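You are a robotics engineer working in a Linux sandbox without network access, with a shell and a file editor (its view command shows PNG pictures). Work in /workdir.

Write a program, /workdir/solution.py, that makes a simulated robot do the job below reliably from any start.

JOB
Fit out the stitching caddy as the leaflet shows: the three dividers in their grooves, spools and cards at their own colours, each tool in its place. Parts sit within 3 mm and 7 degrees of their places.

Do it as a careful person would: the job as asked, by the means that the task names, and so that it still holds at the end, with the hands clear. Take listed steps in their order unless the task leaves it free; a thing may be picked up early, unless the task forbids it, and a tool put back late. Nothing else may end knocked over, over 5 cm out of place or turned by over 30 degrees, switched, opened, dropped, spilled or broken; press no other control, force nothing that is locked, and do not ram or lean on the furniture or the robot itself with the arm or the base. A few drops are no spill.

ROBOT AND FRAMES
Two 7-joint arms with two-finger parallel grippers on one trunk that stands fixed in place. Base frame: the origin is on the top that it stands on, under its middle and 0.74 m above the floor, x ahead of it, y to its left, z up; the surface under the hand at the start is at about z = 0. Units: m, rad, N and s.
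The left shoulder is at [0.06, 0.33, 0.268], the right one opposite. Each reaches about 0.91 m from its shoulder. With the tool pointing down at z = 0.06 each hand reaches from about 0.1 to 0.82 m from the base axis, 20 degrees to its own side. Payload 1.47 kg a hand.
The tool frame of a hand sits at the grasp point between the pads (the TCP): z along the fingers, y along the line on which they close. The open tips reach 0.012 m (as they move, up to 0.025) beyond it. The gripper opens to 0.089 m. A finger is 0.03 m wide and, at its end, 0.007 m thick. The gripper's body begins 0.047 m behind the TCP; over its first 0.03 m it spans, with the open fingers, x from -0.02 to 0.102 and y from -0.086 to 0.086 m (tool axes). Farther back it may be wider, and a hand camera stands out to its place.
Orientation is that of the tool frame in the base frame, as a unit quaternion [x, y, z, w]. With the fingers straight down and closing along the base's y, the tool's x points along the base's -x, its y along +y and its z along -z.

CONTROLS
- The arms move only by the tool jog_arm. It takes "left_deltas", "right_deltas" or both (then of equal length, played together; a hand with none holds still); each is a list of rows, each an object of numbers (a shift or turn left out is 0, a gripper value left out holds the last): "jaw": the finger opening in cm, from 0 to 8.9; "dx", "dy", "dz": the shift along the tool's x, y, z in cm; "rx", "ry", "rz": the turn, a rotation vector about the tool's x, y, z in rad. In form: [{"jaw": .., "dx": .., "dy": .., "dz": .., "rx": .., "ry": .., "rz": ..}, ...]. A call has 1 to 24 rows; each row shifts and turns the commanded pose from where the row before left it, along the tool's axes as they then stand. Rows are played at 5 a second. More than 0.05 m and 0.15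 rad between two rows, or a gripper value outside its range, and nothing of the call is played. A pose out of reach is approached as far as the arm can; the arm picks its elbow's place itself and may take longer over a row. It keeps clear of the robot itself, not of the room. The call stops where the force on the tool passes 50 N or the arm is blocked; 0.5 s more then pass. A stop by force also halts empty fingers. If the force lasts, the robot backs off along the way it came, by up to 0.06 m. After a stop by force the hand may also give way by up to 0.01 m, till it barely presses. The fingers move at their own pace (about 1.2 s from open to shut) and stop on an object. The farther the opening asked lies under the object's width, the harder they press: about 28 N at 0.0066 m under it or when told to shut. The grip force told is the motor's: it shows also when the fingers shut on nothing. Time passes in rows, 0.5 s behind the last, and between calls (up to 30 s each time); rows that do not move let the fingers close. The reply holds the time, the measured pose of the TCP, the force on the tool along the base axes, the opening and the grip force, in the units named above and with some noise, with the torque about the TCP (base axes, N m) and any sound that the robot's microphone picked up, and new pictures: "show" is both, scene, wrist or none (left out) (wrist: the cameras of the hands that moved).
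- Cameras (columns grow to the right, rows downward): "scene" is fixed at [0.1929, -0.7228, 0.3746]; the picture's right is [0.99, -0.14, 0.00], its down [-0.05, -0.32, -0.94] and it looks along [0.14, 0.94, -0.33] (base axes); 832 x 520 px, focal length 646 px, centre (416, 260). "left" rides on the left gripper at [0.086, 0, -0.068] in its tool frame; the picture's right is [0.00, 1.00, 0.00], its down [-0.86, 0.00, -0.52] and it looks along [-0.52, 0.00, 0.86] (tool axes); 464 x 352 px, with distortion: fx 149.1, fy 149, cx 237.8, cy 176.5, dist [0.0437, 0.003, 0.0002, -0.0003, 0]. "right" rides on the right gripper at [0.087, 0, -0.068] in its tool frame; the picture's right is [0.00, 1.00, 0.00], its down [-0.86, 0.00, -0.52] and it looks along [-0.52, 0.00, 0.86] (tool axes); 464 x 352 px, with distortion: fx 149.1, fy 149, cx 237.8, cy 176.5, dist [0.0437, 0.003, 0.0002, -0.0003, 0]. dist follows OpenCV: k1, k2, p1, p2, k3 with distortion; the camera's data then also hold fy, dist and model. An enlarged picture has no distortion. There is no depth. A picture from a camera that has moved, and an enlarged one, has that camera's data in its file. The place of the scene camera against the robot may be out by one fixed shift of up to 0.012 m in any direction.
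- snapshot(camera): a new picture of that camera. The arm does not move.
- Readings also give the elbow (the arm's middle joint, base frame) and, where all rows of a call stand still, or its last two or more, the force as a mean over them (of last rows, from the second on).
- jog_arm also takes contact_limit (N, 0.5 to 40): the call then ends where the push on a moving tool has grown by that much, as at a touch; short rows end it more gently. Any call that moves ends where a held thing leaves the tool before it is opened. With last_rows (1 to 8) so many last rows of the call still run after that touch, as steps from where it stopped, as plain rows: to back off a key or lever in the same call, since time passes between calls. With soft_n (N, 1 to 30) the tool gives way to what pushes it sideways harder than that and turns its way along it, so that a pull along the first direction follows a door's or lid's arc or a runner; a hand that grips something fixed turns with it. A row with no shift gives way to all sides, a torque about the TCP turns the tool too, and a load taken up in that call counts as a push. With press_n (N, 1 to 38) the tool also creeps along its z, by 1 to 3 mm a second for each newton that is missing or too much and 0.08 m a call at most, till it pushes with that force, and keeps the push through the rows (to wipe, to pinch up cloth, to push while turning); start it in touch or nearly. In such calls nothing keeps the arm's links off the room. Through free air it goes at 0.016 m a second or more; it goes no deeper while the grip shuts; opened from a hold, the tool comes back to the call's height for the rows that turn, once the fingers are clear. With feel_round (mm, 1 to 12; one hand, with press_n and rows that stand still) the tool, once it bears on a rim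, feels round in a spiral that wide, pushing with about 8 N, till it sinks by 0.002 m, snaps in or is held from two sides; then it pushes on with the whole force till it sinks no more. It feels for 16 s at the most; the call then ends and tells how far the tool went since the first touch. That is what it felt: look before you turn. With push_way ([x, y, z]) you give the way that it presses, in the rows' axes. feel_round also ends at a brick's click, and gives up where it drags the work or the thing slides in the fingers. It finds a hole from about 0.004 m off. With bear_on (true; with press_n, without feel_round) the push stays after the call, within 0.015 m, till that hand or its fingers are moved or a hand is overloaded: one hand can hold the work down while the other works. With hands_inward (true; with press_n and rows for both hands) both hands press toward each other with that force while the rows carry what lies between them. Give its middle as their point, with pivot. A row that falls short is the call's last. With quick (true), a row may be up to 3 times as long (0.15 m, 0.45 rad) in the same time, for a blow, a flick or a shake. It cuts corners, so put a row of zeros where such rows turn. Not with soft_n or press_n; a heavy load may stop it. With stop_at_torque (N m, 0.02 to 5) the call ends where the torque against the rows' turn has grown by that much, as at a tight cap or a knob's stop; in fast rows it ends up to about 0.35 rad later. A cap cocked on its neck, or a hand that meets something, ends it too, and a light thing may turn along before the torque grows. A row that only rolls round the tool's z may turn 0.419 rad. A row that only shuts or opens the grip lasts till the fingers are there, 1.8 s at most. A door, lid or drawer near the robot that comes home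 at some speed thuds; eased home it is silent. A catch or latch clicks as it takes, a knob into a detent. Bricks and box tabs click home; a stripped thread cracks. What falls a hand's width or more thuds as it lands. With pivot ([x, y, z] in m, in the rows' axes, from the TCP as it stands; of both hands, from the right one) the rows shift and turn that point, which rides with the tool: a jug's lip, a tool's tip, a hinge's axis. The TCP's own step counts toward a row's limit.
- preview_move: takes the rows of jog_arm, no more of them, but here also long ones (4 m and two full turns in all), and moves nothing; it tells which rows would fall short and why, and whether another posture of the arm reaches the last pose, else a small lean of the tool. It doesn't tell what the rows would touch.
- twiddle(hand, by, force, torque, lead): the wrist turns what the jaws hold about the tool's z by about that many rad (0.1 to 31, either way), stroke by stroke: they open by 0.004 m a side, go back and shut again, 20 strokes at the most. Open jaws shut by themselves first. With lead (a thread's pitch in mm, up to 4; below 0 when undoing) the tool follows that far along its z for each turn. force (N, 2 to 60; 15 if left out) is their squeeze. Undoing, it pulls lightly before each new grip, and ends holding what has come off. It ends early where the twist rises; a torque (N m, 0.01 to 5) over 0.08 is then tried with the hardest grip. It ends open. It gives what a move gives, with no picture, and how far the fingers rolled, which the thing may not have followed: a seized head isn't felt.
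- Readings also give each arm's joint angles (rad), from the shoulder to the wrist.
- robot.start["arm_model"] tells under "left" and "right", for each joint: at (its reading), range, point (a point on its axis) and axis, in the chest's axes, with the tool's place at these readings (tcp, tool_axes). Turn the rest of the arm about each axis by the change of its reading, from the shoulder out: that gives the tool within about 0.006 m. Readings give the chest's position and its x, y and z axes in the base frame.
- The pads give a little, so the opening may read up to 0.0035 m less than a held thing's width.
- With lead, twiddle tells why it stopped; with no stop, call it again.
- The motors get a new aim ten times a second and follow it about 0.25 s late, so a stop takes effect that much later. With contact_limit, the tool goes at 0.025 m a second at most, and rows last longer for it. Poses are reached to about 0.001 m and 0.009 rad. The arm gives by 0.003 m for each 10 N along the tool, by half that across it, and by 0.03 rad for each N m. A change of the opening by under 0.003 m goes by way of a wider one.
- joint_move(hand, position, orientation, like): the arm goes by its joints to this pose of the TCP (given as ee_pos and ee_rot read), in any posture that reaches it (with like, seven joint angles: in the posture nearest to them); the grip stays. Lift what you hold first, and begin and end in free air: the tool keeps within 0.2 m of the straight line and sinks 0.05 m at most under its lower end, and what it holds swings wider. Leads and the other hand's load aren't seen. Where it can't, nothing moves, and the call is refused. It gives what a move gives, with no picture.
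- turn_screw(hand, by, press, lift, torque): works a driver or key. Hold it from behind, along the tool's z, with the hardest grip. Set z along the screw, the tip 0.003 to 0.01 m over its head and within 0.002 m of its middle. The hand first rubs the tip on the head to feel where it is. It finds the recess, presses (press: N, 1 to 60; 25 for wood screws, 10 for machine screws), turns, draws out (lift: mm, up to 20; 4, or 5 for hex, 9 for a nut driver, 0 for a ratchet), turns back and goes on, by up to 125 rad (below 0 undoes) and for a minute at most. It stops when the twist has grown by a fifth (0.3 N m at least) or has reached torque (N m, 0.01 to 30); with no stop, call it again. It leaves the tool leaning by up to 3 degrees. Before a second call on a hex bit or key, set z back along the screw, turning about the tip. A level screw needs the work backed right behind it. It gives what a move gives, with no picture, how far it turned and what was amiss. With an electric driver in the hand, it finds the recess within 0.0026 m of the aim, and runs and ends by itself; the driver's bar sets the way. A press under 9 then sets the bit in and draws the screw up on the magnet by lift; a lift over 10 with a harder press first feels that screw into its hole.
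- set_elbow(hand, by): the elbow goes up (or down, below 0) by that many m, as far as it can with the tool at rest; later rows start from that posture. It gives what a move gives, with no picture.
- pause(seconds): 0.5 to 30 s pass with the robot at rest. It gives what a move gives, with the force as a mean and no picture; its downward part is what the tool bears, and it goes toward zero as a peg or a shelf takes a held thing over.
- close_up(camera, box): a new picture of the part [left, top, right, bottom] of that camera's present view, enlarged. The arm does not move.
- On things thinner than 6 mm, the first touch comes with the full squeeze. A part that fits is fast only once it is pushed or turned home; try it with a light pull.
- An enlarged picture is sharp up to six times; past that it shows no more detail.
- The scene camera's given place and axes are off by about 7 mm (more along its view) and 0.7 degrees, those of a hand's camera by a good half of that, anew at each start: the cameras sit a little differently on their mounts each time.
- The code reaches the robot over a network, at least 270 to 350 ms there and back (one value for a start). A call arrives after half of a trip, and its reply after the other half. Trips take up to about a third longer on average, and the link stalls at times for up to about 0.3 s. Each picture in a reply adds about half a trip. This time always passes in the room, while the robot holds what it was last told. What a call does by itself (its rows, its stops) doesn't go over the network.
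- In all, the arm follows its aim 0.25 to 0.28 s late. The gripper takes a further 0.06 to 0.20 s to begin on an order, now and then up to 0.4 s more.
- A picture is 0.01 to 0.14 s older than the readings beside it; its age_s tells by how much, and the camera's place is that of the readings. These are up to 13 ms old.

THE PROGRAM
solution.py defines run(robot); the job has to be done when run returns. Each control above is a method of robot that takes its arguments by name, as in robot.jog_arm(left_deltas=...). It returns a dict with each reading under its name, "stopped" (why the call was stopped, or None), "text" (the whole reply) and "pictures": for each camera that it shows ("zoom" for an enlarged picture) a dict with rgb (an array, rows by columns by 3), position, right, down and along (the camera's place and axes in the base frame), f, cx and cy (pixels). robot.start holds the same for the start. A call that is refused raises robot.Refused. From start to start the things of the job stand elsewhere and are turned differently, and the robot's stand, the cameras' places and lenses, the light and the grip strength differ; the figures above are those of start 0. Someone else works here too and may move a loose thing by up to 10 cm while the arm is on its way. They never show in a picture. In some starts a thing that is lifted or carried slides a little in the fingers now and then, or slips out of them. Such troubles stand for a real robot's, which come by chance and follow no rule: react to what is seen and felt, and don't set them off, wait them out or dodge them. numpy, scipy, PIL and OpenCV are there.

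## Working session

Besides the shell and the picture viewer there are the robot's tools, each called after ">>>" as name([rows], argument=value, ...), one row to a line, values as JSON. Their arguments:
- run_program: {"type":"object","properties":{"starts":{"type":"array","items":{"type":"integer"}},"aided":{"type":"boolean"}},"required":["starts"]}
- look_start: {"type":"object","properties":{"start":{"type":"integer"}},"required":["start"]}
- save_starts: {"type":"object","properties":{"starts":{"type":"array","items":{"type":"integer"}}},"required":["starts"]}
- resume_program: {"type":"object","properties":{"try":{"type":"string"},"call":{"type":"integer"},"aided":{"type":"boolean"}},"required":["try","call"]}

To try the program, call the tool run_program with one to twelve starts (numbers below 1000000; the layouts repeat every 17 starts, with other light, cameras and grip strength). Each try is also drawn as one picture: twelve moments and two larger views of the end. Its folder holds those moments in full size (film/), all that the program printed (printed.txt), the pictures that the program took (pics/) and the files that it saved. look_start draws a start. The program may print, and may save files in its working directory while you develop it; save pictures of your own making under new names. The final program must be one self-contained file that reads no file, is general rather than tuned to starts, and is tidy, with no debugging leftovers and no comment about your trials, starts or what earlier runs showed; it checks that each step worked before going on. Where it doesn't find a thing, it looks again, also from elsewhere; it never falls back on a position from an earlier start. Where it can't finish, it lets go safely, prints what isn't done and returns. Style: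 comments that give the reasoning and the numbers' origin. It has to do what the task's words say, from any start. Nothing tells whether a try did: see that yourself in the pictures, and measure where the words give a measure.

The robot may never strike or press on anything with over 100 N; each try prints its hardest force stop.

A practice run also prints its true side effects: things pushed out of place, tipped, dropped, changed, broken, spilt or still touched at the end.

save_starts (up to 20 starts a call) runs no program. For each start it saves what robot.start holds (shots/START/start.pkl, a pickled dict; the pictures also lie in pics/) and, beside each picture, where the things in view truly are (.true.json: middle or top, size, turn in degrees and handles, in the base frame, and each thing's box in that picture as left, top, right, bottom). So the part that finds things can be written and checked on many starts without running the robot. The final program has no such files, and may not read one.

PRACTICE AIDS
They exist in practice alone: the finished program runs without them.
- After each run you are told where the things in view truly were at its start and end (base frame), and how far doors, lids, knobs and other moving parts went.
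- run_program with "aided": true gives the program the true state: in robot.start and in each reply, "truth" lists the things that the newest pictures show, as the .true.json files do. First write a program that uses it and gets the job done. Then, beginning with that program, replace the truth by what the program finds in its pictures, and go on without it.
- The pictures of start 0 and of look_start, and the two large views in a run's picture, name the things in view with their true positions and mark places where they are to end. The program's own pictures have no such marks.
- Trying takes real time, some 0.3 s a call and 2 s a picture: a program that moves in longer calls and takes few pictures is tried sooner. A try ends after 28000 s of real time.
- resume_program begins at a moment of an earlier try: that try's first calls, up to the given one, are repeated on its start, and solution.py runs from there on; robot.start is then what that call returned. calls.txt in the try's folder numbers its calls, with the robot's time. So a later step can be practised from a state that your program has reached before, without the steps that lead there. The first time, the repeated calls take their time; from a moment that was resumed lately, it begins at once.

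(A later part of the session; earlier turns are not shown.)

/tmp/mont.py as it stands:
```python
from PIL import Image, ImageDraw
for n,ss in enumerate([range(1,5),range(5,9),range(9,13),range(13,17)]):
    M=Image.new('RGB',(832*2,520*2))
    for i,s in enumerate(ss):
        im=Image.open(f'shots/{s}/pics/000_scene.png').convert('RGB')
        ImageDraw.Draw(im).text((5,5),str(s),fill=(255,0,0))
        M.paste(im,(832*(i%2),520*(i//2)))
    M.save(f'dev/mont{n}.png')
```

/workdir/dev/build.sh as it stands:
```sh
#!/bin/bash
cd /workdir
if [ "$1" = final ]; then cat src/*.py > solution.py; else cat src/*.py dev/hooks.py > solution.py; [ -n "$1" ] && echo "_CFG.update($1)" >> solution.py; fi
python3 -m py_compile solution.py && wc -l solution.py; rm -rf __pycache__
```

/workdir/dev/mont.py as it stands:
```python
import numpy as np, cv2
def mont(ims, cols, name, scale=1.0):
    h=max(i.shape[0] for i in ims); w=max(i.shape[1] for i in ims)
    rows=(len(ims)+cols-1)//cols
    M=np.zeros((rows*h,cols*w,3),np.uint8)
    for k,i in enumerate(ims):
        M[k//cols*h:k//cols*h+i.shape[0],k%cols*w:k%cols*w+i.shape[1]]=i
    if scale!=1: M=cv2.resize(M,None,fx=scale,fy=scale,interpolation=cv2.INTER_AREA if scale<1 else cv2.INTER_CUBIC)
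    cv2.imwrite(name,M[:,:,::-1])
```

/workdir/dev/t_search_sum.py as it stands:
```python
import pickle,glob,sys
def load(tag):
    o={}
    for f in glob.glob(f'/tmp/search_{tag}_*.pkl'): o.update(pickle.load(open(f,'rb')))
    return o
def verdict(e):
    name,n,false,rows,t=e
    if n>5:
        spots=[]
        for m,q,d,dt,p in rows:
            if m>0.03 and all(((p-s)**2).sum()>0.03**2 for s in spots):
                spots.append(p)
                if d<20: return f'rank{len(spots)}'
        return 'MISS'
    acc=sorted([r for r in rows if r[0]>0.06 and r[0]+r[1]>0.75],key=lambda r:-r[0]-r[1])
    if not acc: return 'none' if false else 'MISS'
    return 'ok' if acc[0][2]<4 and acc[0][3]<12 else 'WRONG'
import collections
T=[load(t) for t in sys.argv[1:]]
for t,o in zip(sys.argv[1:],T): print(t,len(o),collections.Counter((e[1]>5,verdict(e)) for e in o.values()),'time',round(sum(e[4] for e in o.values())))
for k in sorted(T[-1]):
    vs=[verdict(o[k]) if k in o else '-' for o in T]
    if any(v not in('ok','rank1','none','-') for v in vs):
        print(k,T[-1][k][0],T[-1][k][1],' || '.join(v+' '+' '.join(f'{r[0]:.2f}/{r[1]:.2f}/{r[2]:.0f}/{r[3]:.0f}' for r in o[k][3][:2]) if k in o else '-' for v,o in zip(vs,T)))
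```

```bash
cd /workdir; cat src/20_shape.py src/40_views.py
```

```text
# ---------------------------------------------------------------------------
# Shapes. One description of a thing serves for its edges in a picture, for
# what it hides, and for keeping the hand clear of it.
# ---------------------------------------------------------------------------

class Shape:
    """A union of prisms and turned bodies. Sizes are given in mm."""

    EDGE_STEP = 2.0       # mm between the points that are tried on an edge
    MAX_FACES = 14        # a twelve-sided drum with its two lids

    def __init__(self):
        self.planes = np.zeros((0, self.MAX_FACES, 4))   # convex pieces
        self.colours = []                                # one name a piece
        self.balls = np.zeros((0, 4))                    # and a ball round it
        self.hulls = []                                  # and its corners
        self.edge_rows = np.zeros((0, 13))   # point, tangent, two normals, always shown
        self.cones = []

    def piece(self, corners, colour):
        corners = np.asarray(corners, float) * MM
        faces = ConvexHull(corners).equations
        faces = faces[np.unique(faces.round(5) + 0.0, axis=0, return_index=True)[1]]
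        padded = np.resize(faces, (self.MAX_FACES, 4))
        self.planes = np.concatenate([self.planes, padded[None]])
        self.colours.append(colour)
        middle = (corners.min(0) + corners.max(0)) / 2
        self.balls = np.vstack([self.balls, [*middle, np.linalg.norm(corners - middle, axis=1).max()]])
        self.hulls.append(corners)
        return self

    def add_edge(self, points, tangents, normal_a, normal_b, marked):
        columns = [np.asarray(points) * MM, tangents, normal_a, normal_b]
        rows = np.hstack([np.broadcast_to(c, (len(points), 3)) for c in columns]
                         + [np.full((len(points), 1), float(marked))])
        self.edge_rows = np.vstack([self.edge_rows, rows])

    def line(self, a, b, normal_a, normal_b, marked=True):
        a, b = np.array(a, float), np.array(b, float)
        # A short edge, as at a board's end, may be all that tells one direction: it gets more points.
        length = np.linalg.norm(b - a)
        count = round(max(length / self.EDGE_STEP, min(length * 1.2, 7)) + 0.013)
        share = (np.arange(count)[:, None] + 0.5) / count
        self.add_edge(a + share * (b - a), unit(b - a), normal_a, normal_b, marked)

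    def box(self, xs, ys, zs, colour, edges=True):
        spans = [sorted(xs), sorted(ys), sorted(zs)]
        self.piece(list(itertools.product(*spans)), colour)
        if edges:
            axes = np.eye(3)
            for along in range(3):
                u, v = (along + 1) % 3, (along + 2) % 3
                for i, j in itertools.product((0, 1), repeat=2):
                    foot = axes[u] * spans[u][i] + axes[v] * spans[v][j]
                    self.line(foot + axes[along] * spans[along][0], foot + axes[along] * spans[along][1],
                              axes[u] * (2 * i - 1), axes[v] * (2 * j - 1))
        return self

    def outline(self, corners, thickness):
        """The edges of a board in the x-z plane, with its wood on the left of the way round."""
        sides = list(zip(corners, corners[1:] + corners[:1]))
        normals = [unit([b[1] - a[1], 0, a[0] - b[0]]) for a, b in sides]
        half = thickness / 2
        for k, (a, b) in enumerate(sides):
            for sign in (-1, 1):
                self.line((a[0], sign * half, a[1]), (b[0], sign * half, b[1]), normals[k], (0, sign, 0))
            if normals[k] @ normals[k - 1] < 0.8:
                self.line((a[0], -half, a[1]), (a[0], half, a[1]), normals[k], normals[k - 1])
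        return self

    def slab(self, corners, thickness, colour):
        """A convex piece of such a board."""
        return self.piece([(x, s * thickness / 2, z) for x, z in corners for s in (-1, 1)], colour)

    def bundle(self, corners, low, high, colour):
        """A soft upright body with this section (anticlockwise): only its contour shows."""
        self.piece([(x, y, z) for x, y in corners for z in (low, high)], colour)
        sides = list(zip(corners, corners[1:] + corners[:1]))
        normals = [unit([b[1] - a[1], a[0] - b[0], 0]) for a, b in sides]
        for k, (a, b) in enumerate(sides):
            self.line((*a, low), (*a, high), normals[k], normals[k - 1], marked=False)
            self.line((*a, low), (*b, low), normals[k], -UP, marked=False)
            self.line((*a, high), (*b, high), normals[k], UP, marked=False)
        return self

    def lathe(self, x, y, profile, bore=0.0):
        """A turned body: (radius, height, colour of the stretch below) from the foot up."""
        centre = np.array([x, y, 0.0])

        def circle(radius, height, angles):
            return centre + np.stack([radius * np.cos(angles), radius * np.sin(angles),
                                      np.full(len(angles), float(height))], 1)

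        twelve = np.arange(13) * math.pi / 6
        for (r0, z0, _), (r1, z1, colour) in zip(profile, profile[1:]):
            if z1 > z0 and bore:
                for k in range(12):
                    self.piece(np.vstack([circle(r, z, twelve[k:k + 2]) for r, z in
                                          ((r0, z0), (r1, z1), (bore * 1.04, z0), (bore * 1.04, z1))]), colour)
            elif z1 > z0:
                self.piece(np.vstack([circle(r0, z0, twelve[:12]), circle(r1, z1, twelve[:12])]), colour)
        foot, head = profile[0], profile[-1]
        path = [(bore, foot[1], foot[2])] + list(profile) + [(bore, head[1], head[2])]
        if bore:
            path.append((bore, foot[1], head[2]))
        normals = [unit([b[1] - a[1], a[0] - b[0]]) for a, b in zip(path, path[1:])]
        for k in range(1, len(path) - 1):
            radius, height, colour = path[k]
            count = max(12, round(2 * math.pi * radius / self.EDGE_STEP + 0.013))
            angles = np.arange(count) * 2 * math.pi / count
            outward = np.stack([np.cos(angles), np.sin(angles), np.zeros(count)], 1)
            below, above = (outward * n[0] + UP * n[1] for n in normals[k - 1:k + 1])
            marked = normals[k - 1] @ normals[k] < 0.65 or colour != path[k + 1][2]
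            self.add_edge(circle(radius, height, angles), np.cross(UP, outward), below, above, marked)
        self.cones += [(centre * MM, a[0] * MM, a[1] * MM, b[0] * MM, b[1] * MM)
                       for a, b in zip(profile, profile[1:]) if b[1] - a[1] > 1.0]
        return self

    def all_edges(self, eye):
        """Edge points, their tangents, and which of them face an eye (all in the shape's frame)."""
        rows = self.edge_rows
        sight = unit(eye - rows[:, :3])
        a, b = (sight * rows[:, 6:9]).sum(1), (sight * rows[:, 9:12]).sum(1)
        shown = np.where(rows[:, 12] > 0, np.maximum(a, b) > 0, a * b < 0)
        points, tangents, shown = [rows[:, :3]], [rows[:, 3:6]], [shown]
        for centre, r0, z0, r1, z1 in self.cones:
            # The sight grazes a cone where its normal stands square to the sight.
            offset = eye - centre
            cosine = (r0 + (offset[2] - z0) * (r1 - r0) / (z1 - z0)) / (math.hypot(*offset[:2]) + 1e-9)
            count = max(1, round((z1 - z0) / MM / self.EDGE_STEP * 1.5 + 0.013))
            share = (np.arange(count)[:, None] + 0.5) / count
            for sign in (-1, 1):
                angle = math.atan2(offset[1], offset[0]) + sign * math.acos(np.clip(cosine, -1, 1))
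                outward = np.array([math.cos(angle), math.sin(angle), 0])
                low, high = centre + outward * r0 + UP * z0, centre + outward * r1 + UP * z1
                points.append(low + share * (high - low))
                tangents.append(np.tile(unit(high - low), (count, 1)))
                shown.append(np.full(count, abs(cosine) < 0.95))
        return np.vstack(points), np.vstack(tangents), np.concatenate(shown)

    def entry(self, eye, points):
        """Where the sight from an eye to each point first enters the shape (1 is at the
        point, infinity is never), and through which piece."""
        sights = (points - eye).astype(np.float32)
        # Only a sight that meets the ball round a piece can meet the piece.
        to_balls = (self.balls[:, :3] - eye).astype(np.float32)
        nearest = unit(sights).astype(np.float32) @ to_balls.T
        rays, pieces = np.nonzero((to_balls ** 2).sum(1) - nearest ** 2 < self.balls[:, 3] ** 2)
        heights = (self.planes[..., :3] @ eye + self.planes[..., 3])[pieces]
        rates = np.einsum("nfk,nk->nf", self.planes[pieces, :, :3], sights[rays])
        cross = -heights / np.where(np.abs(rates) < 1e-9, 1e-9, rates)
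        enter = np.where(rates <= -1e-9, cross, 0).max(1)
        met = enter < np.where(rates > -1e-9, cross, np.inf).min(1)
        table = np.full(nearest.shape, np.inf, np.float32)
        table[rays[met], pieces[met]] = enter[met]
        return table.min(1), table.argmin(1)

    def distance(self, points):
        """How far points are outside the shape; near a corner it tells a little too little."""
        planes = self.planes.astype(np.float32)
        heights = planes[..., :3].reshape(-1, 3) @ points.T.astype(np.float32) + planes[..., 3].reshape(-1, 1)
        return heights.reshape(len(planes), self.MAX_FACES, -1).max(1).min(0)

    def surface(self):
        """Points all over the outside, their normals and their colours, found by casting rays."""
        chance = np.random.default_rng(0)
        low, high = self.corners.min(0), self.corners.max(0)
        points, pieces = [], []
        for eye in unit(chance.normal(size=(60, 3))):
            aims = chance.uniform(low, high, (150, 3))
            share, piece = self.entry(eye, aims)
            met = np.isfinite(share)
            points.append(eye + (aims[met] - eye) * share[met, None])
            pieces.append(piece[met])
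        points, pieces = np.vstack(points), np.concatenate(pieces)
        planes = self.planes[pieces]
        face = (np.einsum("nfk,nk->nf", planes[..., :3], points) + planes[..., 3]).argmax(1)
        order = chance.permutation(len(points))
        return points[order], planes[order, face[order], :3], np.array(self.colours)[pieces[order]]

    def swatches(self):
        """For each colour: a few points that bear it, with their normals, and as many points
        4 mm outside, with the ways out to them. A small mark gets more than its share."""
        points, normals, colours = self.surface
        names, counts = np.unique(colours, return_counts=True)
        shares = np.sqrt(counts) / np.sqrt(counts).sum()
        around = np.random.default_rng(0).uniform(points.min(0) - 0.015, points.max(0) + 0.015, (4000, 3))
        gap, nearest = cKDTree(points).query(around)
        ways = unit(around - points[nearest])
        halo = points[nearest] + ways * 0.004
        hull = ConvexHull(self.corners).equations
        outside = (gap > 0.008) & ((halo @ hull[:, :3].T + hull[:, 3]).max(1) > 0.001)
        result = {}
        for name, share in zip(names, shares):
            count = round(share * (90 + 20 * len(names)))
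            on = np.flatnonzero(colours == name)[:count]
            off = np.flatnonzero((colours[nearest] == name) & outside)[:count]
            result[name] = [rows.astype(np.float32) for rows in (points[on], normals[on], halo[off], ways[off])]
        return result

    def cloud(self):
        """Points on the edges and faces, to keep the hand clear of."""
        return np.vstack([self.edge_rows[:, :3], self.surface[0][:3000 if self.size > 0.4 else 400]])

    def corners(self):
        return np.vstack(self.hulls)

    def middle(self):
        return (self.corners.min(0) + self.corners.max(0)) / 2

    def size(self):
        return np.ptp(self.corners, axis=0).max()


class Body:
    """Something with a pose that pictures can tell: a thing, or a camera on its mount."""

    def __init__(self, shape=None, where=None):
        self.shape = shape
        self.pose = where


# ---------------------------------------------------------------------------
# Pictures, and fitting the edges of a shape to them.
# ---------------------------------------------------------------------------

# The tones of the colours (see View.tone), less that of the table in the same camera.
COLOURS = {
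    "table": (0, 0, 0), "felt": (0.17, -0.20, -0.11), "walnut": (0.38, -0.29, -0.91),
    "oak": (0.33, -0.42, -0.30), "beech": (0.31, -0.36, -0.13), "birch": (0.22, -0.28, 0.03),
    "pine": (0.34, -0.46, -0.16), "red": (0.95, -0.05, -1.0), "yellow": (0.29, -0.85, -0.50),
    "green": (-0.17, -0.48, -0.95), "blue": (-0.14, 0.29, -0.90), "teal": (-0.48, -0.10, -0.82),
    "orange": (0.70, -0.66, -0.65), "purple": (0.38, 0.33, -0.75), "pink": (0.64, 0.09, -0.40),
    "velvet": (0.88, -0.05, -0.59), "enamel": (-0.42, 0.0, -0.82), "brass": (0.2, -0.5, -0.5),
    "steel": (0.105, -0.068, -0.1), "white": (0.14, -0.11, -0.03), "paper": (0.14, -0.135, 0.08),
}


class View:
    """An enlarged picture (these have no distortion), with the fingers as they stood in it."""

    # Brightness and two colour differences: an edge may show in any of them.
    CHANNELS = np.array([[0.33, 0.34, 0.33], [1, -1, 0], [0.5, 0.5, -1]], np.float32)

    def __init__(self, picture, camera, fingers=None):
        left, _, right = np.linalg.svd(np.stack([picture[k] for k in ("right", "down", "along")], 1))
        self.told = pose(picture["position"], left @ right)
        self.camera = camera
        self.fingers = fingers
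        self.focal = picture["f"]
        self.centre = np.array([picture["cx"], picture["cy"]]) - 0.5   # told from the pixel's corner
        self.rgb = np.asarray(picture["rgb"])
        self.size = np.array(self.rgb.shape[1::-1])
        self.maps = {}

    @property
    def pose(self):
        return self.told @ self.camera.pose

    def channels(self):
        return cv2.GaussianBlur(self.rgb.astype(np.float32), (0, 0), 0.7) @ self.CHANNELS.T

    def tone(self):
        """log(red / green), log(blue / green) and log(brightness); the 8 calms the grain in the dark."""
        logs = np.log(cv2.GaussianBlur(self.rgb.astype(np.float32), (0, 0), 1.0) + 8)
        return logs @ np.array([[1, -1, 0], [0, -1, 1], [1 / 3] * 3], np.float32).T

    def depth(self):
        """How far the sight through each pixel is free: not at all where the hand's own fingers are."""
        mask = np.ones(self.rgb.shape[:2], np.float32)
        for corners in self.fingers.shape.hulls:
            pixels = self.project(carry(self.fingers.pose, corners))[0]
            cv2.fillConvexPoly(mask, cv2.convexHull(pixels.round().astype(np.int32)), 0)
        return 10 * cv2.erode(mask, np.ones((5, 5), np.uint8))

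    def explained(self):
        """From 0 to 1: how far a pixel shows nothing new."""
        return self.likeness("table")

    def likeness(self, colour):
        """From 0 to 1: how like that colour each pixel is."""
        red, blue, light = cv2.split(self.tone - self.camera.table)
        mean_red, mean_blue, mean_light = COLOURS[colour]
        strength, hue = math.hypot(mean_red, mean_blue), math.atan2(mean_blue, mean_red)
        # Shade and sheen change how strong a colour looks by a quarter, but hardly its hue.
        along = (red * math.cos(hue) + blue * math.sin(hue) - strength) / (0.018 + 0.22 * strength)
        across = (blue * math.cos(hue) - red * math.sin(hue)) / (0.018 + 0.06 * strength)
        off = along ** 2 + across ** 2 + ((light - mean_light) / 0.4) ** 2
        return 1 / (1 + (off / 4) ** 2)

    def evidence(self, colour):
        """From 0 to 255: how far each pixel shows something new of that colour."""
        if colour not in self.maps:
            self.maps[colour] = (255 * self.likeness(colour) * (1 - self.explained)).astype(np.uint8)
        return self.maps[colour]

    def expect(self, things):
        """Allow for known things: for what they hide, and for their colours, which parts share."""
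        rows, columns = np.mgrid[1:self.size[1]:3, 1:self.size[0]:3]
        rays, eye = self.rays(np.column_stack([columns.ravel(), rows.ravel()])), self.pose[:3, 3]
        depth, colours = np.full(len(rays), 10, np.float32), np.full(len(rays), "table", object)
        for thing in things:
            into = inverse(thing.pose)
            near = np.flatnonzero(np.linalg.norm(np.cross(unit(rays), thing.middle - eye), axis=1) < 0.7 * thing.shape.size)
            share, piece = thing.shape.entry(carry(into, eye), carry(into, eye + rays[near]))
            met = share < depth[near]
            depth[near[met]], colours[near[met]] = share[met], np.array(thing.shape.colours)[piece[met]]

        def spread(values):
            coarse = cv2.dilate(values.reshape(rows.shape).astype(np.float32), np.ones((3, 3), np.uint8))
            return cv2.resize(coarse, tuple(self.size), interpolation=cv2.INTER_NEAREST)

        self.depth, self.maps = np.minimum(self.depth, spread(depth) + 0.003), {}
        # Their colours are only partly discounted: a card may lie on its own holder.
        for colour in set(colours):
            self.explained = np.maximum(self.explained, 0.65 * self.likeness(colour) * spread(colours == colour))
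        # The thimble mirrors what is round it. On the felt it shows only as a patch that is not smooth.
        blur = self.focal / 140    # some 1.5 mm
        rough = np.abs(self.tone - cv2.GaussianBlur(self.tone, (0, 0), blur)).sum(2) * (1 - spread(colours != "felt"))
        rough = cv2.GaussianBlur(np.interp(rough, (0.02, 0.08), (0, 255)).astype(np.uint8), (0, 0), blur / 2)
        self.maps["steel"] = np.maximum(self.evidence("steel"), grey_opening(rough, round(3 * blur)))

    def sample(self, to_camera, points, colour):
        """For points of a body in each of these poses: the evidence of a colour there, and which are in sight."""
        lens = np.array([[self.focal, 0, self.centre[0], 0], [0, self.focal, self.centre[1], 0], [0, 0, 1, 0]])
        rows = (lens @ to_camera).astype(np.float32).swapaxes(0, 1)
        u, v, depth = rows @ np.vstack([points.T, np.ones(len(points))]).astype(np.float32)
        at = u / np.maximum(depth, 0.01), v / np.maximum(depth, 0.01)
        seen = (depth > 0.01) & (depth < cv2.remap(self.depth, *at, cv2.INTER_NEAREST))
        return cv2.remap(self.evidence(colour), *at, cv2.INTER_NEAREST) * np.float32(1 / 255), seen

    def rays(self, pixels):
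        return np.column_stack([(pixels - self.centre) / self.focal, np.ones(len(pixels))]) @ self.pose[:3, :3].T

    def pixels(self, local):
        """The pixels of points in the camera's frame, and which of them are in the picture."""
        depth = np.maximum(local[..., 2:], 0.01)
        pixels = local[..., :2] / depth * self.focal + self.centre
        within = (pixels > 3) & (pixels < self.size - 4)
        return pixels, (local[..., 2] > 0.01) & within[..., 0] & within[..., 1]

    def project(self, points):
        return self.pixels(carry(inverse(self.pose), points))

    def at(self, values, points):
        """What a map of the picture holds where these points show; 0 outside it."""
        pixels, inside = self.project(points)
        columns, rows = np.moveaxis(pixels * inside[..., None], -1, 0).astype(int)
        return values[rows, columns] * inside

    def hidden(self, points, bodies):
        """Which points lie behind the fingers or behind one of these bodies."""
        eye = self.pose[:3, 3]
        short_of_point = 1 - 0.6 * MM / np.linalg.norm(points - eye, axis=1)
        result = np.zeros(len(points), bool)
        for body in list(bodies) + ([self.fingers] if self.fingers else []):
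            into = inverse(body.pose)
            result |= body.shape.entry(carry(into, eye), carry(into, points))[0] < short_of_point
        return result

    def in_shade(self, points):
        """Which points lie between nearly shut pads, where it is too dark to see an edge."""
        _, half_gap, tip = np.abs(self.fingers.shape.corners[3])
        x, y, z = carry(inverse(self.fingers.pose), points).T
        return (half_gap < 0.004) & (np.abs(x + 0.002) < 0.016) & (np.abs(y) < 0.006) & (z < tip + 0.003)

    def nearest_edges(self, pixels, normals, reach):
        """How far along each normal the best edge lies, in pixels, and its strength."""
        steps = np.arange(-reach - 1.5, reach + 1.51, 0.5)
        along = normals[:, ::-1] * (-1, 1)
        profile = 0
        for offset in (-1.5, 0, 1.5):
            at = (pixels[:, None] + normals[:, None] * steps[:, None] + along[:, None] * offset).astype(np.float32)
            profile = profile + cv2.remap(self.channels, at[..., 0], at[..., 1], cv2.INTER_LINEAR,
                                          borderMode=cv2.BORDER_REPLICATE) / 3
        slope = np.linalg.norm(profile[:, 2:] - profile[:, :-2], axis=2)
        before, middle, after, steps = slope[:, :-2], slope[:, 1:-1], slope[:, 2:], steps[2:-2]
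        merit = np.where((middle >= after) & (middle > before), middle * np.exp(-0.72 * (steps / reach) ** 2), 0)
        best = merit.argmax(1)
        a, b, c = (m[np.arange(len(best)), best] for m in (before, middle, after))
        return steps[best] + 0.25 * (a - c) / np.minimum(a - 2 * b + c, -1e-6), b * (merit.max(1) > 0)


def edge_terms(view, body, others, reach):
    """For each edge point in sight: the miss in pixels, a weight, and how the miss changes
    with the poses of the body and of the camera."""
    to_camera = inverse(view.pose) @ body.pose
    points, tangents, shown = body.shape.all_edges(inverse(to_camera)[:3, 3])
    local = carry(to_camera, points)
    pixels, inside = view.pixels(local)
    keep = np.flatnonzero(shown & inside)
    placed = carry(body.pose, points[keep])
    keep = keep[~view.hidden(placed, {body, *others}) & ~view.in_shade(placed)]
    if not len(keep):
        return np.zeros(0), np.zeros(0), np.zeros((0, 6)), np.zeros((0, 6))
    points, local, pixels = points[keep], local[keep], pixels[keep]
    along = unit(view.pixels(local + tangents[keep] @ to_camera[:3, :3].T * 1e-4)[0] - pixels)
    normals = along[:, ::-1] * (-1, 1)
    miss, strength = view.nearest_edges(pixels, normals, max(1.5, reach * view.focal / np.median(local[:, 2])))
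    depth = local[:, 2:]
    rate = np.hstack([normals, -(normals * local[:, :2]).sum(1, keepdims=True) / depth]) * view.focal / depth
    own = rate @ to_camera[:3, :3]
    # Grain alone makes slopes of up to some 4 grey levels a pixel; 20 is a plain edge.
    weight = np.where(strength > 4, np.minimum(strength / 20, 1), 0)
    return miss, weight, np.hstack([own, np.cross(points, own)]), -np.hstack([rate, np.cross(local, rate)])


def fit(views, bodies, doubts, reaches, others=()):
    """Move bodies and cameras till the edges of the bodies lie on those in the pictures.

    doubts gives, for all that may move, how far it may be off: three shifts and three
    turns in its own axes. reaches (mm) tell how far to look for an edge, round by round.
    Returns the share of the edge points in sight that have met their edge, each counted by
    how much of the pose hangs on it."""
    if not views:
        return 0.0
    movers = list(doubts)
    stiffness = 1 / np.maximum(np.concatenate([doubts[m] for m in movers]), 1e-7) ** 2
    total = np.zeros(len(stiffness))
    for reach in reaches:
        misses, weights, rates, scales = [], [], [], []
        for view, body in itertools.product(views, bodies):
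            miss, weight, by_body, by_camera = edge_terms(view, body, [*bodies, *others], reach * MM)
            misses.append(miss)
            weights.append(weight)
            scales.append(np.linalg.norm(by_body[:, :3], axis=1))
            rates.append(np.hstack([by_body * (m is body) + by_camera * (m is view.camera) for m in movers]))
        miss, weight, rate = np.concatenate(misses), np.concatenate(weights), np.vstack(rates)
        if np.count_nonzero(weight) < 8:
            return 0.0
        step = np.zeros(len(total))
        for _ in range(10):
            left = miss - rate @ step
            # While the reach is long, a point that is far from its edge still has a say.
            spread = max(0.3, 1.5 * np.median(np.abs(left[weight > 0])), 1.2 * (reach - reaches[-1]))
            # Neighbouring points err alike, so each counts as if it were good to 3 spreads.
            trust = weight / (1 + (left / spread) ** 2) / (3 * spread) ** 2
            step = np.linalg.solve((rate.T * trust) @ rate + np.diag(stiffness),
                                   (rate.T * trust) @ miss - stiffness * total)
        total += step
        for mover, six in zip(movers, step.reshape(-1, 6)):
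            mover.pose = mover.pose @ nudge(six)
    met = (weight > 0) & (np.abs(miss - rate @ step) < np.maximum(1.2, 0.25 * MM * np.concatenate(scales)))
    leverage = (rate * np.linalg.solve(rate.T @ rate + np.diag(stiffness), rate.T).T).sum(1)
    return float(np.average(met, weights=leverage + leverage.mean() / 2))
```

```bash
cd /workdir; dev/build.sh "budget=2200,drop=0.45,lo=0.55"; rm -rf /tmp/src_024; cp -r src /tmp/src_024
```

```text
2331 solution.py
```

>>> run_program(starts=[3,8,10,14], aided=true)

```text
start 3: the program ran to its end; ended at 2419 s after 1204 calls; force stops 0; side effects: none; picture: runs/024_start3/film.png
truly, at the start (base frame, m): stitching caddy middle [0.305, 0.03, 0.021], turned -90.0 degrees; handle divider middle [0.476, 0.03, 0.037], turned -90.0 degrees; short divider middle [0.43, 0.113, 0.014], turned -90.0 degrees; short divider middle [0.43, -0.053, 0.014], turned -90.0 degrees; silk spool middle [0.396, 0.331, 0.02], turned 81.0 degrees; silk spool middle [0.114, 0.143, 0.02], turned 80.0 degrees; silk spool middle [0.205, 0.262, 0.02], turned -31.0 degrees; silk spool middle [0.291, 0.241, 0.02], turned -41.0 degrees; floss card middle [0.259, -0.203, 0.023], turned -90.0 degrees; floss card middle [0.259, -0.157, 0.023], turned -90.0 degrees; floss card middle [0.331, -0.203, 0.023], turned -90.0 degrees; floss card middle [0.331, -0.157, 0.023], turned -90.0 degrees; barrel pincushion middle [0.431, 0.263, 0.024], turned 27.0 degrees; needle case middle [0.193, 0.065, 0.034], turned 63.0 degrees; steel thimble middle [0.478, -0.31, 0.011], turned -30.0 degrees; caddy leaflet middle [0.613, 0.008, 0.133], turned -91.0 degrees
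truly, at the end (base frame, m): stitching caddy middle [0.303, 0.029, 0.021], turned -92.0 degrees; handle divider middle [0.303, 0.03, 0.045], turned -92.0 degrees; short divider middle [0.304, 0.067, 0.022], turned -2.0 degrees; short divider middle [0.302, -0.008, 0.022], turned -2.0 degrees; silk spool middle [0.341, 0.124, 0.028], turned -2.0 degrees; silk spool middle [0.34, 0.088, 0.028], turned -128.0 degrees; silk spool middle [0.27, 0.125, 0.028], turned -43.0 degrees; silk spool middle [0.269, 0.089, 0.028], turned 9.0 degrees; floss card middle [0.337, -0.03, 0.031], turned -93.0 degrees; floss card middle [0.337, -0.066, 0.031], turned -91.0 degrees; floss card middle [0.265, -0.029, 0.031], turned -92.0 degrees; floss card middle [0.264, -0.064, 0.031], turned -92.0 degrees; barrel pincushion middle [0.268, 0.03, 0.032], turned -102.0 degrees; needle case middle [0.339, 0.046, 0.042], turned 92.0 degrees; steel thimble middle [0.338, 0.009, 0.039], turned -65.0 degrees; folded t-shirt middle [0.346, 0.516, 0.03], turned -89.0 degrees
short divider: let go for practice
blue spool: let go for practice
green spool: let go for practice
yellow spool: let go for practice
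red spool: let go for practice
purple card: let go for practice
pink card: let go for practice
thimble: let go for practice
pincushion: let go for practice
handle divider: let go for practice
all parts are in their places

start 8: the program ran to its end; ended at 4164 s after 1960 calls; force stops 0; side effects: none; picture: runs/024_start8/film.png
truly, at the start (base frame, m): stitching caddy middle [0.319, 0.044, 0.021], turned -88.0 degrees; handle divider middle [0.476, 0.03, 0.037], turned -90.0 degrees; short divider middle [0.43, 0.113, 0.014], turned -90.0 degrees; short divider middle [0.43, -0.053, 0.014], turned -90.0 degrees; silk spool middle [0.177, 0.207, 0.02], turned 71.0 degrees; silk spool middle [0.185, 0.081, 0.02], turned 60.0 degrees; silk spool middle [0.175, 0.312, 0.02], turned -30.0 degrees; silk spool middle [0.342, 0.261, 0.02], turned -141.0 degrees; floss card middle [0.259, -0.203, 0.023], turned -90.0 degrees; floss card middle [0.259, -0.157, 0.023], turned -90.0 degrees; floss card middle [0.331, -0.203, 0.023], turned -90.0 degrees; floss card middle [0.331, -0.157, 0.023], turned -90.0 degrees; barrel pincushion middle [0.161, 0.003, 0.024], turned 177.0 degrees; needle case middle [0.41, -0.239, 0.034], turned 160.0 degrees; steel thimble middle [0.306, -0.277, 0.011], turned -115.0 degrees; caddy leaflet middle [0.602, 0.062, 0.133], turned -90.0 degrees
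truly, at the end (base frame, m): stitching caddy middle [0.327, 0.042, 0.021], turned -85.0 degrees; handle divider middle [0.476, 0.03, 0.037], turned -90.0 degrees; short divider middle [0.324, 0.08, 0.022], turned 5.0 degrees; short divider middle [0.331, 0.005, 0.022], turned 5.0 degrees; silk spool middle [0.354, 0.14, 0.028], turned 1.0 degrees; silk spool middle [0.358, 0.103, 0.028], turned -115.0 degrees; silk spool middle [0.284, 0.134, 0.028], turned 86.0 degrees; silk spool middle [0.285, 0.098, 0.028], turned 178.0 degrees; floss card middle [0.368, -0.014, 0.031], turned -85.0 degrees; floss card middle [0.372, -0.05, 0.031], turned -85.0 degrees; floss card middle [0.336, -0.026, 0.017], turned 7.0 degrees; floss card middle [0.3, -0.055, 0.031], turned -85.0 degrees; barrel pincushion middle [0.29, 0.038, 0.032], turned 164.0 degrees; needle case middle [0.362, 0.062, 0.042], turned -166.0 degrees; steel thimble middle [0.365, 0.028, 0.039], turned -85.0 degrees; folded t-shirt middle [0.345, 0.516, 0.03], turned -89.0 degrees
green spool: let go for practice
yellow spool: it is not where it was
orange card: let go for practice
orange card: the fingers did not get hold of it
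orange card: no hand can take it where it is
purple card: it slipped out of the fingers
thimble: let go for practice
thimble: it slipped out of the fingers
pincushion: let go for practice
orange card: no hand can take it where it is
purple card: it is not seen to sit in its place
orange card: no hand can take it where it is
orange card: no hand can take it where it is
orange card: no hand can take it where it is
orange card: no hand can take it where it is
not done: orange card, handle divider

start 10: the program ran to its end; ended at 2436 s after 1200 calls; force stops 0; side effects: none; picture: runs/024_start10/film.png
truly, at the start (base frame, m): stitching caddy middle [0.323, 0.001, 0.021], turned -91.0 degrees; handle divider middle [0.476, 0.03, 0.037], turned -90.0 degrees; short divider middle [0.43, 0.113, 0.014], turned -90.0 degrees; short divider middle [0.43, -0.053, 0.014], turned -90.0 degrees; silk spool middle [0.377, 0.234, 0.02], turned 179.0 degrees; silk spool middle [0.213, 0.246, 0.02], turned -5.0 degrees; silk spool middle [0.158, 0.168, 0.02], turned -25.0 degrees; floss card middle [0.259, -0.203, 0.023], turned -90.0 degrees; floss card middle [0.259, -0.157, 0.023], turned -90.0 degrees; floss card middle [0.331, -0.203, 0.023], turned -90.0 degrees; floss card middle [0.331, -0.157, 0.023], turned -90.0 degrees; barrel pincushion middle [0.36, 0.292, 0.024], turned -138.0 degrees; needle case middle [0.172, -0.221, 0.034], turned 40.0 degrees; steel thimble middle [0.44, -0.191, 0.011], turned -115.0 degrees; caddy leaflet middle [0.602, 0.031, 0.133], turned -88.0 degrees; spindle gear middle [0.375, -0.36, 0.037], turned -90.0 degrees
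truly, at the end (base frame, m): stitching caddy middle [0.326, 0.004, 0.021], turned -90.0 degrees; handle divider middle [0.476, 0.03, 0.037], turned -90.0 degrees; short divider middle [0.326, 0.041, 0.022], turned 0.0 degrees; short divider middle [0.327, -0.034, 0.022], turned 0.0 degrees; silk spool middle [0.362, 0.1, 0.028], turned -18.0 degrees; silk spool middle [0.362, 0.063, 0.028], turned 91.0 degrees; silk spool middle [0.29, 0.099, 0.028], turned -53.0 degrees; silk spool middle [0.291, 0.063, 0.028], turned -47.0 degrees; floss card middle [0.362, -0.055, 0.031], turned -90.0 degrees; floss card middle [0.37, -0.077, 0.017], turned 90.0 degrees; floss card middle [0.291, -0.056, 0.031], turned -89.0 degrees; floss card middle [0.292, -0.091, 0.031], turned -89.0 degrees; barrel pincushion middle [0.29, 0.004, 0.032], turned -168.0 degrees; needle case middle [0.362, 0.021, 0.042], turned -26.0 degrees; steel thimble middle [0.362, -0.014, 0.039], turned -100.0 degrees; folded t-shirt middle [0.345, 0.516, 0.03], turned -89.0 degrees
blue spool: let go for practice
yellow spool: let go for practice
red spool: let go for practice
orange card: let go for practice
purple card: let go for practice
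purple card: no hand can take it where it is
needle case: let go for practice
needle case: no hand can take it where it is
purple card: no hand can take it where it is
purple card: no hand can take it where it is
purple card: no hand can take it where it is
purple card: no hand can take it where it is
purple card: no hand can take it where it is
not done: purple card, handle divider

start 14: the program ran to its end; ended at 4217 s after 1993 calls; force stops 0; side effects: none; picture: runs/024_start14/film.png
truly, at the start (base frame, m): stitching caddy middle [0.325, 0.01, 0.021], turned -85.0 degrees; handle divider middle [0.476, 0.03, 0.037], turned -90.0 degrees; short divider middle [0.43, 0.113, 0.014], turned -90.0 degrees; short divider middle [0.43, -0.053, 0.014], turned -90.0 degrees; silk spool middle [0.258, 0.265, 0.02], turned 16.0 degrees; silk spool middle [0.198, 0.276, 0.02], turned -179.0 degrees; silk spool middle [0.393, 0.193, 0.02], turned 67.0 degrees; floss card middle [0.259, -0.203, 0.023], turned -90.0 degrees; floss card middle [0.259, -0.157, 0.023], turned -90.0 degrees; floss card middle [0.331, -0.203, 0.023], turned -90.0 degrees; floss card middle [0.331, -0.157, 0.023], turned -90.0 degrees; needle case middle [0.18, 0.075, 0.034], turned 55.0 degrees; steel thimble middle [0.504, -0.175, 0.011], turned 54.0 degrees; caddy leaflet middle [0.629, 0.03, 0.133], turned -90.0 degrees; folded t-shirt middle [0.346, 0.516, 0.03], turned -89.0 degrees; folded t-shirt middle [0.351, 0.521, 0.01], turned -91.0 degrees
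truly, at the end (base frame, m): stitching caddy middle [0.322, 0.012, 0.021], turned -86.0 degrees; handle divider middle [0.476, 0.03, 0.037], turned -90.0 degrees; short divider middle [0.32, 0.05, 0.022], turned -177.0 degrees; short divider middle [0.325, -0.025, 0.022], turned -176.0 degrees; silk spool middle [0.351, 0.11, 0.028], turned -14.0 degrees; silk spool middle [0.354, 0.074, 0.028], turned -160.0 degrees; silk spool middle [0.28, 0.105, 0.028], turned 131.0 degrees; silk spool middle [0.282, 0.069, 0.028], turned 41.0 degrees; floss card middle [0.33, -0.067, 0.015], turned -37.0 degrees; floss card middle [0.365, -0.081, 0.032], turned 94.0 degrees; floss card middle [0.29, -0.049, 0.031], turned -86.0 degrees; floss card middle [0.292, -0.085, 0.031], turned -86.0 degrees; barrel pincushion middle [0.286, 0.009, 0.032], turned 143.0 degrees; needle case middle [0.356, 0.032, 0.042], turned 28.0 degrees; steel thimble middle [0.359, -0.002, 0.039], turned 133.0 degrees; folded t-shirt middle [0.346, 0.516, 0.03], turned -89.0 degrees
short divider: let go for practice
green spool: let go for practice
yellow spool: let go for practice
teal card: let go for practice
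orange card: it slipped out of the fingers
purple card: let go for practice
pink card: let go for practice
pink card: no hand can take it where it is
purple card: it slipped out of the fingers
pink card: no hand can take it where it is
teal card: it is not seen to sit in its place
pink card: no hand can take it where it is
pink card: no hand can take it where it is
pink card: no hand can take it where it is
pink card: no hand can take it where it is
not done: pink card, handle divider
```

```bash
cd /workdir; pgrep -f t_search; python3 dev/t_search_sum.py a b | cut -c1-200; for s in 3 8 10 14; do tail -1 runs/024_start$s/log.txt; done; grep -n "PLAN\|PUSHES\|PRINT\|DROP\|SITS.*False" runs/024_start10/log.txt | cut -c1-220 | tail -50
```

```text
a 178 Counter({(False, 'ok'): 86, (True, 'rank1'): 81, (False, 'none'): 7, (True, 'rank2'): 2, (True, 'rank3'): 1, (True, 'rank6'): 1}) time 1109
b 238 Counter({(False, 'ok'): 112, (True, 'rank1'): 107, (False, 'none'): 12, (True, 'MISS'): 3, (True, 'rank2'): 2, (False, 'MISS'): 1, (True, 'rank6'): 1}) time 5990
('017_start0', 32) teal card 12 rank2 0.18/0.47/321/51 0.17/0.46/320/51 || rank2 0.21/0.61/322/51 0.17/0.46/320/51
('017_start1', 11) orange card 12 rank3 0.27/0.67/382/61 0.15/0.47/382/79 || rank2 0.15/0.47/382/79 0.15/0.47/383/82
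('018_start3', 39) teal card 12 rank2 0.24/0.66/328/52 0.11/0.82/1/0 || rank1 0.11/0.82/1/0 0.08/0.27/325/73
('021_start10', 10) orange card 12 rank6 0.15/0.58/280/36 0.14/0.46/290/29 || rank6 0.15/0.58/280/36 0.13/0.46/331/32
('022_start11', 8) thimble 3 - || MISS 0.17/0.53/11/161 0.17/0.43/3/162
('022_start6', 14) handle divider 12 - || MISS 0.14/0.34/563/0 0.14/0.33/558/0
('022_start8', 6) thimble 12 - || MISS 0.29/0.70/457/131 0.24/0.57/451/128
('022_start8', 28) thimble 12 - || MISS 0.25/0.70/455/128 0.24/0.58/457/124
[1204] END cpu 701 MB 442
[1960] END cpu 1149 MB 529
[1200] END cpu 643 MB 465
[1993] END cpu 1188 MB 521
203:[192] PLAN green spool left 1.77 set_in pick [217.0, 242.0, 53.0] [-0.51, 0.18, -0.28] place [290.0, 92.0, 61.0] [-0.8, 0.33, -0.79] z [-0.21, 0.21, -0.96] [0.01, 0.3, -0.96] gap 0.011 w 29.8 gc 0.0 cpu 103
241:[222] PLAN yellow spool right 3.99 set_in pick [97.0, 74.0, 51.0] [1.48, 0.41, -1.22] place [360.0, 68.0, 59.0] [0.92, 0.5, 0.88] z [-0.5, -0.14, -0.85] [0.12, -0.51, -0.85] gap 0.011 w 29.8 gc 0.0 cpu 107
253:[232] DROP yellow spool
256:[233] PRINT yellow spool: let go for practice
277:[271] PLAN yellow spool left 6.34 set_down pick [155.0, 82.0, 30.0] [-1.21, 0.27, -1.65] place [170.0, 66.0, 40.0] [-1.18, 0.29, -0.39] z [-0.66, -0.24, -0.71] [0.0, 0.71, -0.71] gap 0.011 w 29.8 gc 1.0 cpu 124
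316:[326] PLAN yellow spool right 1.88 set_in pick [177.0, 84.0, 53.0] [1.29, 0.43, -1.21] place [362.0, 64.0, 61.0] [0.92, 0.5, 0.63] z [-0.29, -0.03, -0.96] [-0.01, -0.3, -0.96] gap 0.011 w 29.8 gc 0.0 cpu 143
354:[356] PLAN red spool left 1.58 set_in pick [378.0, 234.0, 54.0] [-0.29, 0.33, -0.75] place [362.0, 95.0, 62.0] [-0.66, 0.38, -0.94] z [0.0, 0.0, -1.0] [-0.0, 0.0, -1.0] gap 0.011 w 29.8 gc 0.0 cpu 150
366:[366] DROP red spool
368:[367] PRINT red spool: let go for practice
388:[404] PLAN red spool left 5.22 set_down pick [364.0, 194.0, 32.0] [-0.42, 0.33, 1.04] place [305.0, 192.0, 42.0] [-0.51, 0.28, 1.04] z [-0.6, -0.38, -0.71] [0.61, 0.35, -0.71] gap 0.011 w 29.8 gc 1.6 cpu 168
425:[457] PLAN red spool left 1.59 set_in pick [319.0, 202.0, 54.0] [-0.46, 0.29, -0.59] place [362.0, 95.0, 62.0] [-0.66, 0.38, -0.94] z [0.0, 0.0, -1.0] [-0.0, 0.0, -1.0] gap 0.011 w 29.8 gc 0.0 cpu 183
461:[485] PLAN teal card right 0.05 set_in pick [332.0, -157.0, 61.0] [0.57, 0.32, -0.57] place [286.0, -93.0, 69.0] [0.81, 0.33, -0.83] z [-0.0, 0.0, -1.0] [-0.0, 0.0, -1.0] gap 0.011 w 2.1 gc 0.0 cpu 187
497:[511] PLAN orange card right 0.08 set_in pick [332.0, -203.0, 61.0] [0.44, 0.3, -0.44] place [286.0, -57.0, 69.0] [0.88, 0.35, -0.91] z [0.0, -0.0, -1.0] [-0.0, 0.0, -1.0] gap 0.011 w 2.1 gc 0.0 cpu 192
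509:[521] DROP orange card
511:[522] PRINT orange card: let go for practice
535:[559] PLAN orange card right 10.65 hand_over pick [321.0, -140.0, 53.0] [0.63, 0.32, 0.92] place [330.0, -18.0, 198.0] [0.86, 0.41, -2.43] z [0.02, 0.74, -0.67] [0.0, 0.88, -0.47] gap 0.011 w 34.0 gc 2.9 cpu 219
594:[608] PLAN purple card right 0.31 set_in pick [260.0, -157.0, 61.0] [0.71, 0.26, -0.71] place [358.0, -94.0, 69.0] [0.67, 0.38, -0.7] z [-0.0, 0.0, -1.0] [-0.0, 0.0, -1.0] gap 0.011 w 2.1 gc 0.0 cpu 223
606:[618] DROP purple card
608:[619] PRINT purple card: let go for practice
633:[652] PLAN purple card none 0 push cpu 263
634:[652] PUSHES 0 [] cpu 265
635:[652] PRINT purple card: no hand can take it where it is
639:[656] PLAN pink card right 0.34 set_in pick [260.0, -203.0, 61.0] [0.57, 0.24, -0.57] place [359.0, -58.0, 69.0] [0.74, 0.4, -0.76] z [-0.0, -0.0, -1.0] [-0.0, 0.0, -1.0] gap 0.011 w 2.1 gc 0.0 cpu 265
675:[682] PLAN thimble right 2.27 set_in pick [440.0, -192.0, 30.0] [0.35, 0.4, 0.96] place [359.0, -18.0, 58.0] [0.81, 0.43, 0.74] z [0.0, -0.0, -1.0] [-0.0, 0.0, -1.0] gap 0.011 w 17.6 gc 0.0 cpu 272
710:[709] PLAN needle case right 2.02 set_in pick [176.0, -217.0, 70.0] [0.77, 0.16, 0.02] place [363.0, 21.0, 78.0] [0.86, 0.46, 0.16] z [-0.21, -0.21, -0.96] [-0.16, -0.25, -0.96] gap 0.011 w 17.7 gc 0.0 cpu 276
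722:[719] DROP needle case
724:[720] PRINT needle case: let go for practice
741:[752] PLAN needle case none 0 push cpu 342
742:[752] PUSHES 0 [] cpu 343
743:[752] PRINT needle case: no hand can take it where it is
748:[757] PLAN pincushion left 1.18 set_in pick [361.0, 292.0, 44.0] [-0.13, 0.3, 0.65] place [288.0, 2.0, 52.0] [-0.96, 0.4, 0.94] z [-0.0, -0.0, -1.0] [-0.0, 0.0, -1.0] gap 0.011 w 38.0 gc 0.0 cpu 344
840:[824] PLAN purple card none 0 push cpu 387
841:[824] PUSHES 0 [] cpu 390
842:[824] PRINT purple card: no hand can take it where it is
861:[859] PLAN needle case right 11.54 put_aside pick [286.0, -139.0, 27.0] [0.7, 0.3, 0.84] place [286.0, -139.0, 27.0] [0.7, 0.3, 0.84] z [0.03, 0.84, -0.54] [0.03, 0.84, -0.54] gap 0.011 w 67.0 gc 1.4 cpu 412
898:[913] PLAN needle case right 5.27 set_down pick [450.0, -224.0, 31.0] [0.27, 0.4, -0.81] place [429.0, -238.0, 51.0] [0.24, 0.38, 0.8] z [-0.43, 0.26, -0.87] [0.43, 0.75, -0.5] gap 0.011 w 17.7 gc 1.6 cpu 430
936:[967] PLAN needle case right 0.02 set_in pick [441.0, -220.0, 71.0] [0.28, 0.4, 0.59] place [361.0, 17.0, 79.0] [0.86, 0.46, 0.69] z [-0.0, 0.0, -1.0] [-0.0, 0.0, -1.0] gap 0.011 w 17.7 gc 0.0 cpu 447
1045:[1054] PLAN purple card none 0 push cpu 504
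1046:[1054] PUSHES 0 [] cpu 507
1047:[1054] PRINT purple card: no hand can take it where it is
1110:[1098] PLAN purple card none 0 push cpu 543
1111:[1098] PUSHES 0 [] cpu 545
1112:[1098] PRINT purple card: no hand can take it where it is
1175:[1142] PLAN purple card none 0 push cpu 585
1176:[1142] PUSHES 0 [] cpu 588
1177:[1142] PRINT purple card: no hand can take it where it is
1240:[1186] PLAN purple card none 0 push cpu 631
1241:[1186] PUSHES 0 [] cpu 634
1242:[1186] PRINT purple card: no hand can take it where it is
1283:[1200] PRINT not done: purple card, handle divider
```

```bash
cd /workdir; for s in 8 10 14; do grep -n "found \|search" runs/024_start$s/log.txt | tail -3 | cut -c1-260; done; cat dev/ov.py; grep -n "fit#.*found" runs/024_start8/log.txt | tr '\n' ' '; echo;  grep -n "fit#.*found" runs/024_start10/log.txt | tr '\n' ' '; echo;  grep -n "fit#.*found" runs/024_start14/log.txt | tr '\n' ' '
```

```text
1797:[1935]   search orange card 12 [(0.41, 0.89, [335.0, -27.0, 17.0], 90), (0.41, 0.89, [335.0, -27.0, 17.0], 90), (0.39, 0.91, [335.0, -27.0, 17.0], 90), (0.39, 0.9, [335.0, -27.0, 17.0], 90)] cpu 1130 TRUE off [0.6, 1.4, 0.0] tilt 90 yaw 7.0
1803:[1946]   search orange card 3 [(0.39, 0.88, [335.0, -27.0, 17.0], 90), (0.39, 0.87, [335.0, -27.0, 17.0], 90), (0.36, 0.88, [335.0, -27.0, 17.0], 90), (0.36, 0.87, [335.0, -27.0, 17.0], 90)] cpu 1136 TRUE off [0.6, 1.1, 0.0] tilt 90 yaw 7.0
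1804:[1946]   fit#462 found q=0.88
1229:[1175]   search purple card 12 [(0.31, 0.86, [371.0, -77.0, 18.0], 92), (0.21, 0.58, [370.0, -81.0, 19.0], 100), (0.18, 0.52, [372.0, -78.0, 24.0], 92), (0.17, 0.48, [371.0, -79.0, 23.0], 87)] cpu 618 TRUE off [-0.7, -0.1, -1.4] tilt 90 yaw 90.0
1238:[1186]   search purple card 3 [(0.28, 0.78, [371.0, -77.0, 18.0], 90), (0.28, 0.78, [371.0, -77.0, 18.0], 90), (0.26, 0.68, [371.0, -77.0, 18.0], 93), (0.22, 0.68, [371.0, -77.0, 18.0], 89)] cpu 628 TRUE off [-0.8, 0.0, -1.0] tilt 90 yaw 90.0
1239:[1186]   fit#334 found q=0.78
1982:[1968]   search pink card 12 [(0.54, 0.92, [331.0, -66.0, 15.0], 105), (0.48, 0.92, [331.0, -66.0, 15.0], 75), (0.28, 0.53, [330.0, -64.0, 20.0], 66), (0.19, 0.42, [330.0, -65.0, 17.0], 98)] cpu 1135 TRUE off [-0.9, -1.2, 0.0] tilt 105 yaw -37.0
1988:[1979]   search pink card 3 [(0.44, 0.77, [331.0, -66.0, 15.0], 105), (0.43, 0.75, [331.0, -66.0, 15.0], 107), (0.42, 0.74, [331.0, -66.0, 15.0], 107), (0.42, 0.74, [331.0, -66.0, 15.0], 107)] cpu 1178 TRUE off [-0.9, -1.2, 0.2] tilt 105 yaw -37.0
1989:[1979]   fit#558 found q=0.77
import sys,cv2,glob
from mont import mont
d=sys.argv[1]; ids=[]
for a in sys.argv[2].split(','):
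    ids+=list(range(int(a.split('-')[0]),int(a.split('-')[-1])+1))
ims=[cv2.imread(f'runs/{d}/ov/{i:03d}.jpg') for i in ids]; ims=[i[:,:,::-1] for i in ims if i is not None]
cols=int(sys.argv[3]) if len(sys.argv)>3 else 3
mont(ims,cols,'dev/a.png',min(1,1800/cols/696))
201:[189]   fit#49 found q=0.88 265:[260]   fit#62 found q=0.88 411:[390]   fit#97 found q=0.82 470:[459]   fit#108 found q=0.86 510:[515]   fit#116 found q=0.87 556:[564]   fit#128 found q=0.91 668:[670]   fit#153 found q=0.21 675:[681]   fit#154 found q=0.53 711:[737]   fit#158 found q=0.82 745:[785]   fit#163 found q=0.81 783:[839]   fit#168 found q=0.78 896:[950]   fit#189 found q=0.82 934:[1004]   fit#194 found q=0.97 1028:[1076]   fit#228 found q=0.81 1066:[1130]   fit#236 found q=0.81 1105:[1185]   fit#244 found q=0.83 1143:[1239]   fit#252 found q=0.83 1169:[1270]   fit#262 found q=0.90 1230:[1330]   fit#282 found q=0.86 1289:[1374]   fit#308 found q=0.85 1327:[1428]   fit#316 found q=0.86 1365:[1482]   fit#324 found q=0.87 1403:[1536]   fit#332 found q=0.86 1465:[1580]   fit#358 found q=0.87 1504:[1635]   fit#366 found q=0.84 1542:[1689]   fit#374 found q=0.84 1580:[1743]   fit#382 found q=0.84 1619:[1798]   fit#390 found q=0.86 1681:[1842]   fit#416 found q=0.83 1707:[1873]   fit#426 found q=0.85 1804:[1946]   fit#462 found q=0.88 
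164:[160]   fit#41 found q=0.88 274:[267]   fit#62 found q=0.89 312:[321]   fit#67 found q=0.85 385:[400]   fit#80 found q=0.86 422:[453]   fit#85 found q=0.89 532:[555]   fit#112 found q=0.90 632:[652]   fit#136 found q=0.83 740:[752]   fit#159 found q=0.69 839:[824]   fit#195 found q=0.83 858:[855]   fit#198 found q=0.90 895:[909]   fit#203 found q=0.89 933:[963]   fit#208 found q=0.98 1044:[1054]   fit#247 found q=0.81 1109:[1098]   fit#276 found q=0.82 1174:[1142]   fit#305 found q=0.82 1239:[1186]   fit#334 found q=0.78 
128:[127]   fit#34 found q=0.82 255:[256]   fit#57 found q=0.93 326:[333]   fit#70 found q=0.83 364:[387]   fit#75 found q=0.80 478:[492]   fit#103 found q=0.82 584:[593]   fit#129 found q=0.79 668:[674]   fit#151 found q=0.80 769:[772]   fit#175 found q=0.84 812:[828]   fit#186 found q=0.82 854:[883]   fit#197 found q=0.79 896:[938]   fit#208 found q=0.83 1072:[1069]   fit#261 found q=0.80 1134:[1130]   fit#281 found q=0.83 1178:[1181]   fit#293 found q=0.84 1249:[1251]   fit#313 found q=0.85 1291:[1306]   fit#324 found q=0.85 1333:[1361]   fit#335 found q=0.81 1398:[1405]   fit#364 found q=0.82 1462:[1468]   fit#384 found q=0.83 1522:[1527]   fit#404 found q=0.83 1564:[1582]   fit#415 found q=0.81 1606:[1637]   fit#426 found q=0.83 1648:[1692]   fit#437 found q=0.86 1690:[1747]   fit#448 found q=0.87 1755:[1791]   fit#477 found q=0.81 1865:[1891]   fit#506 found q=0.79 1927:[1935]   fit#532 found q=0.80 1989:[1979]   fit#558 found q=0.77 
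```

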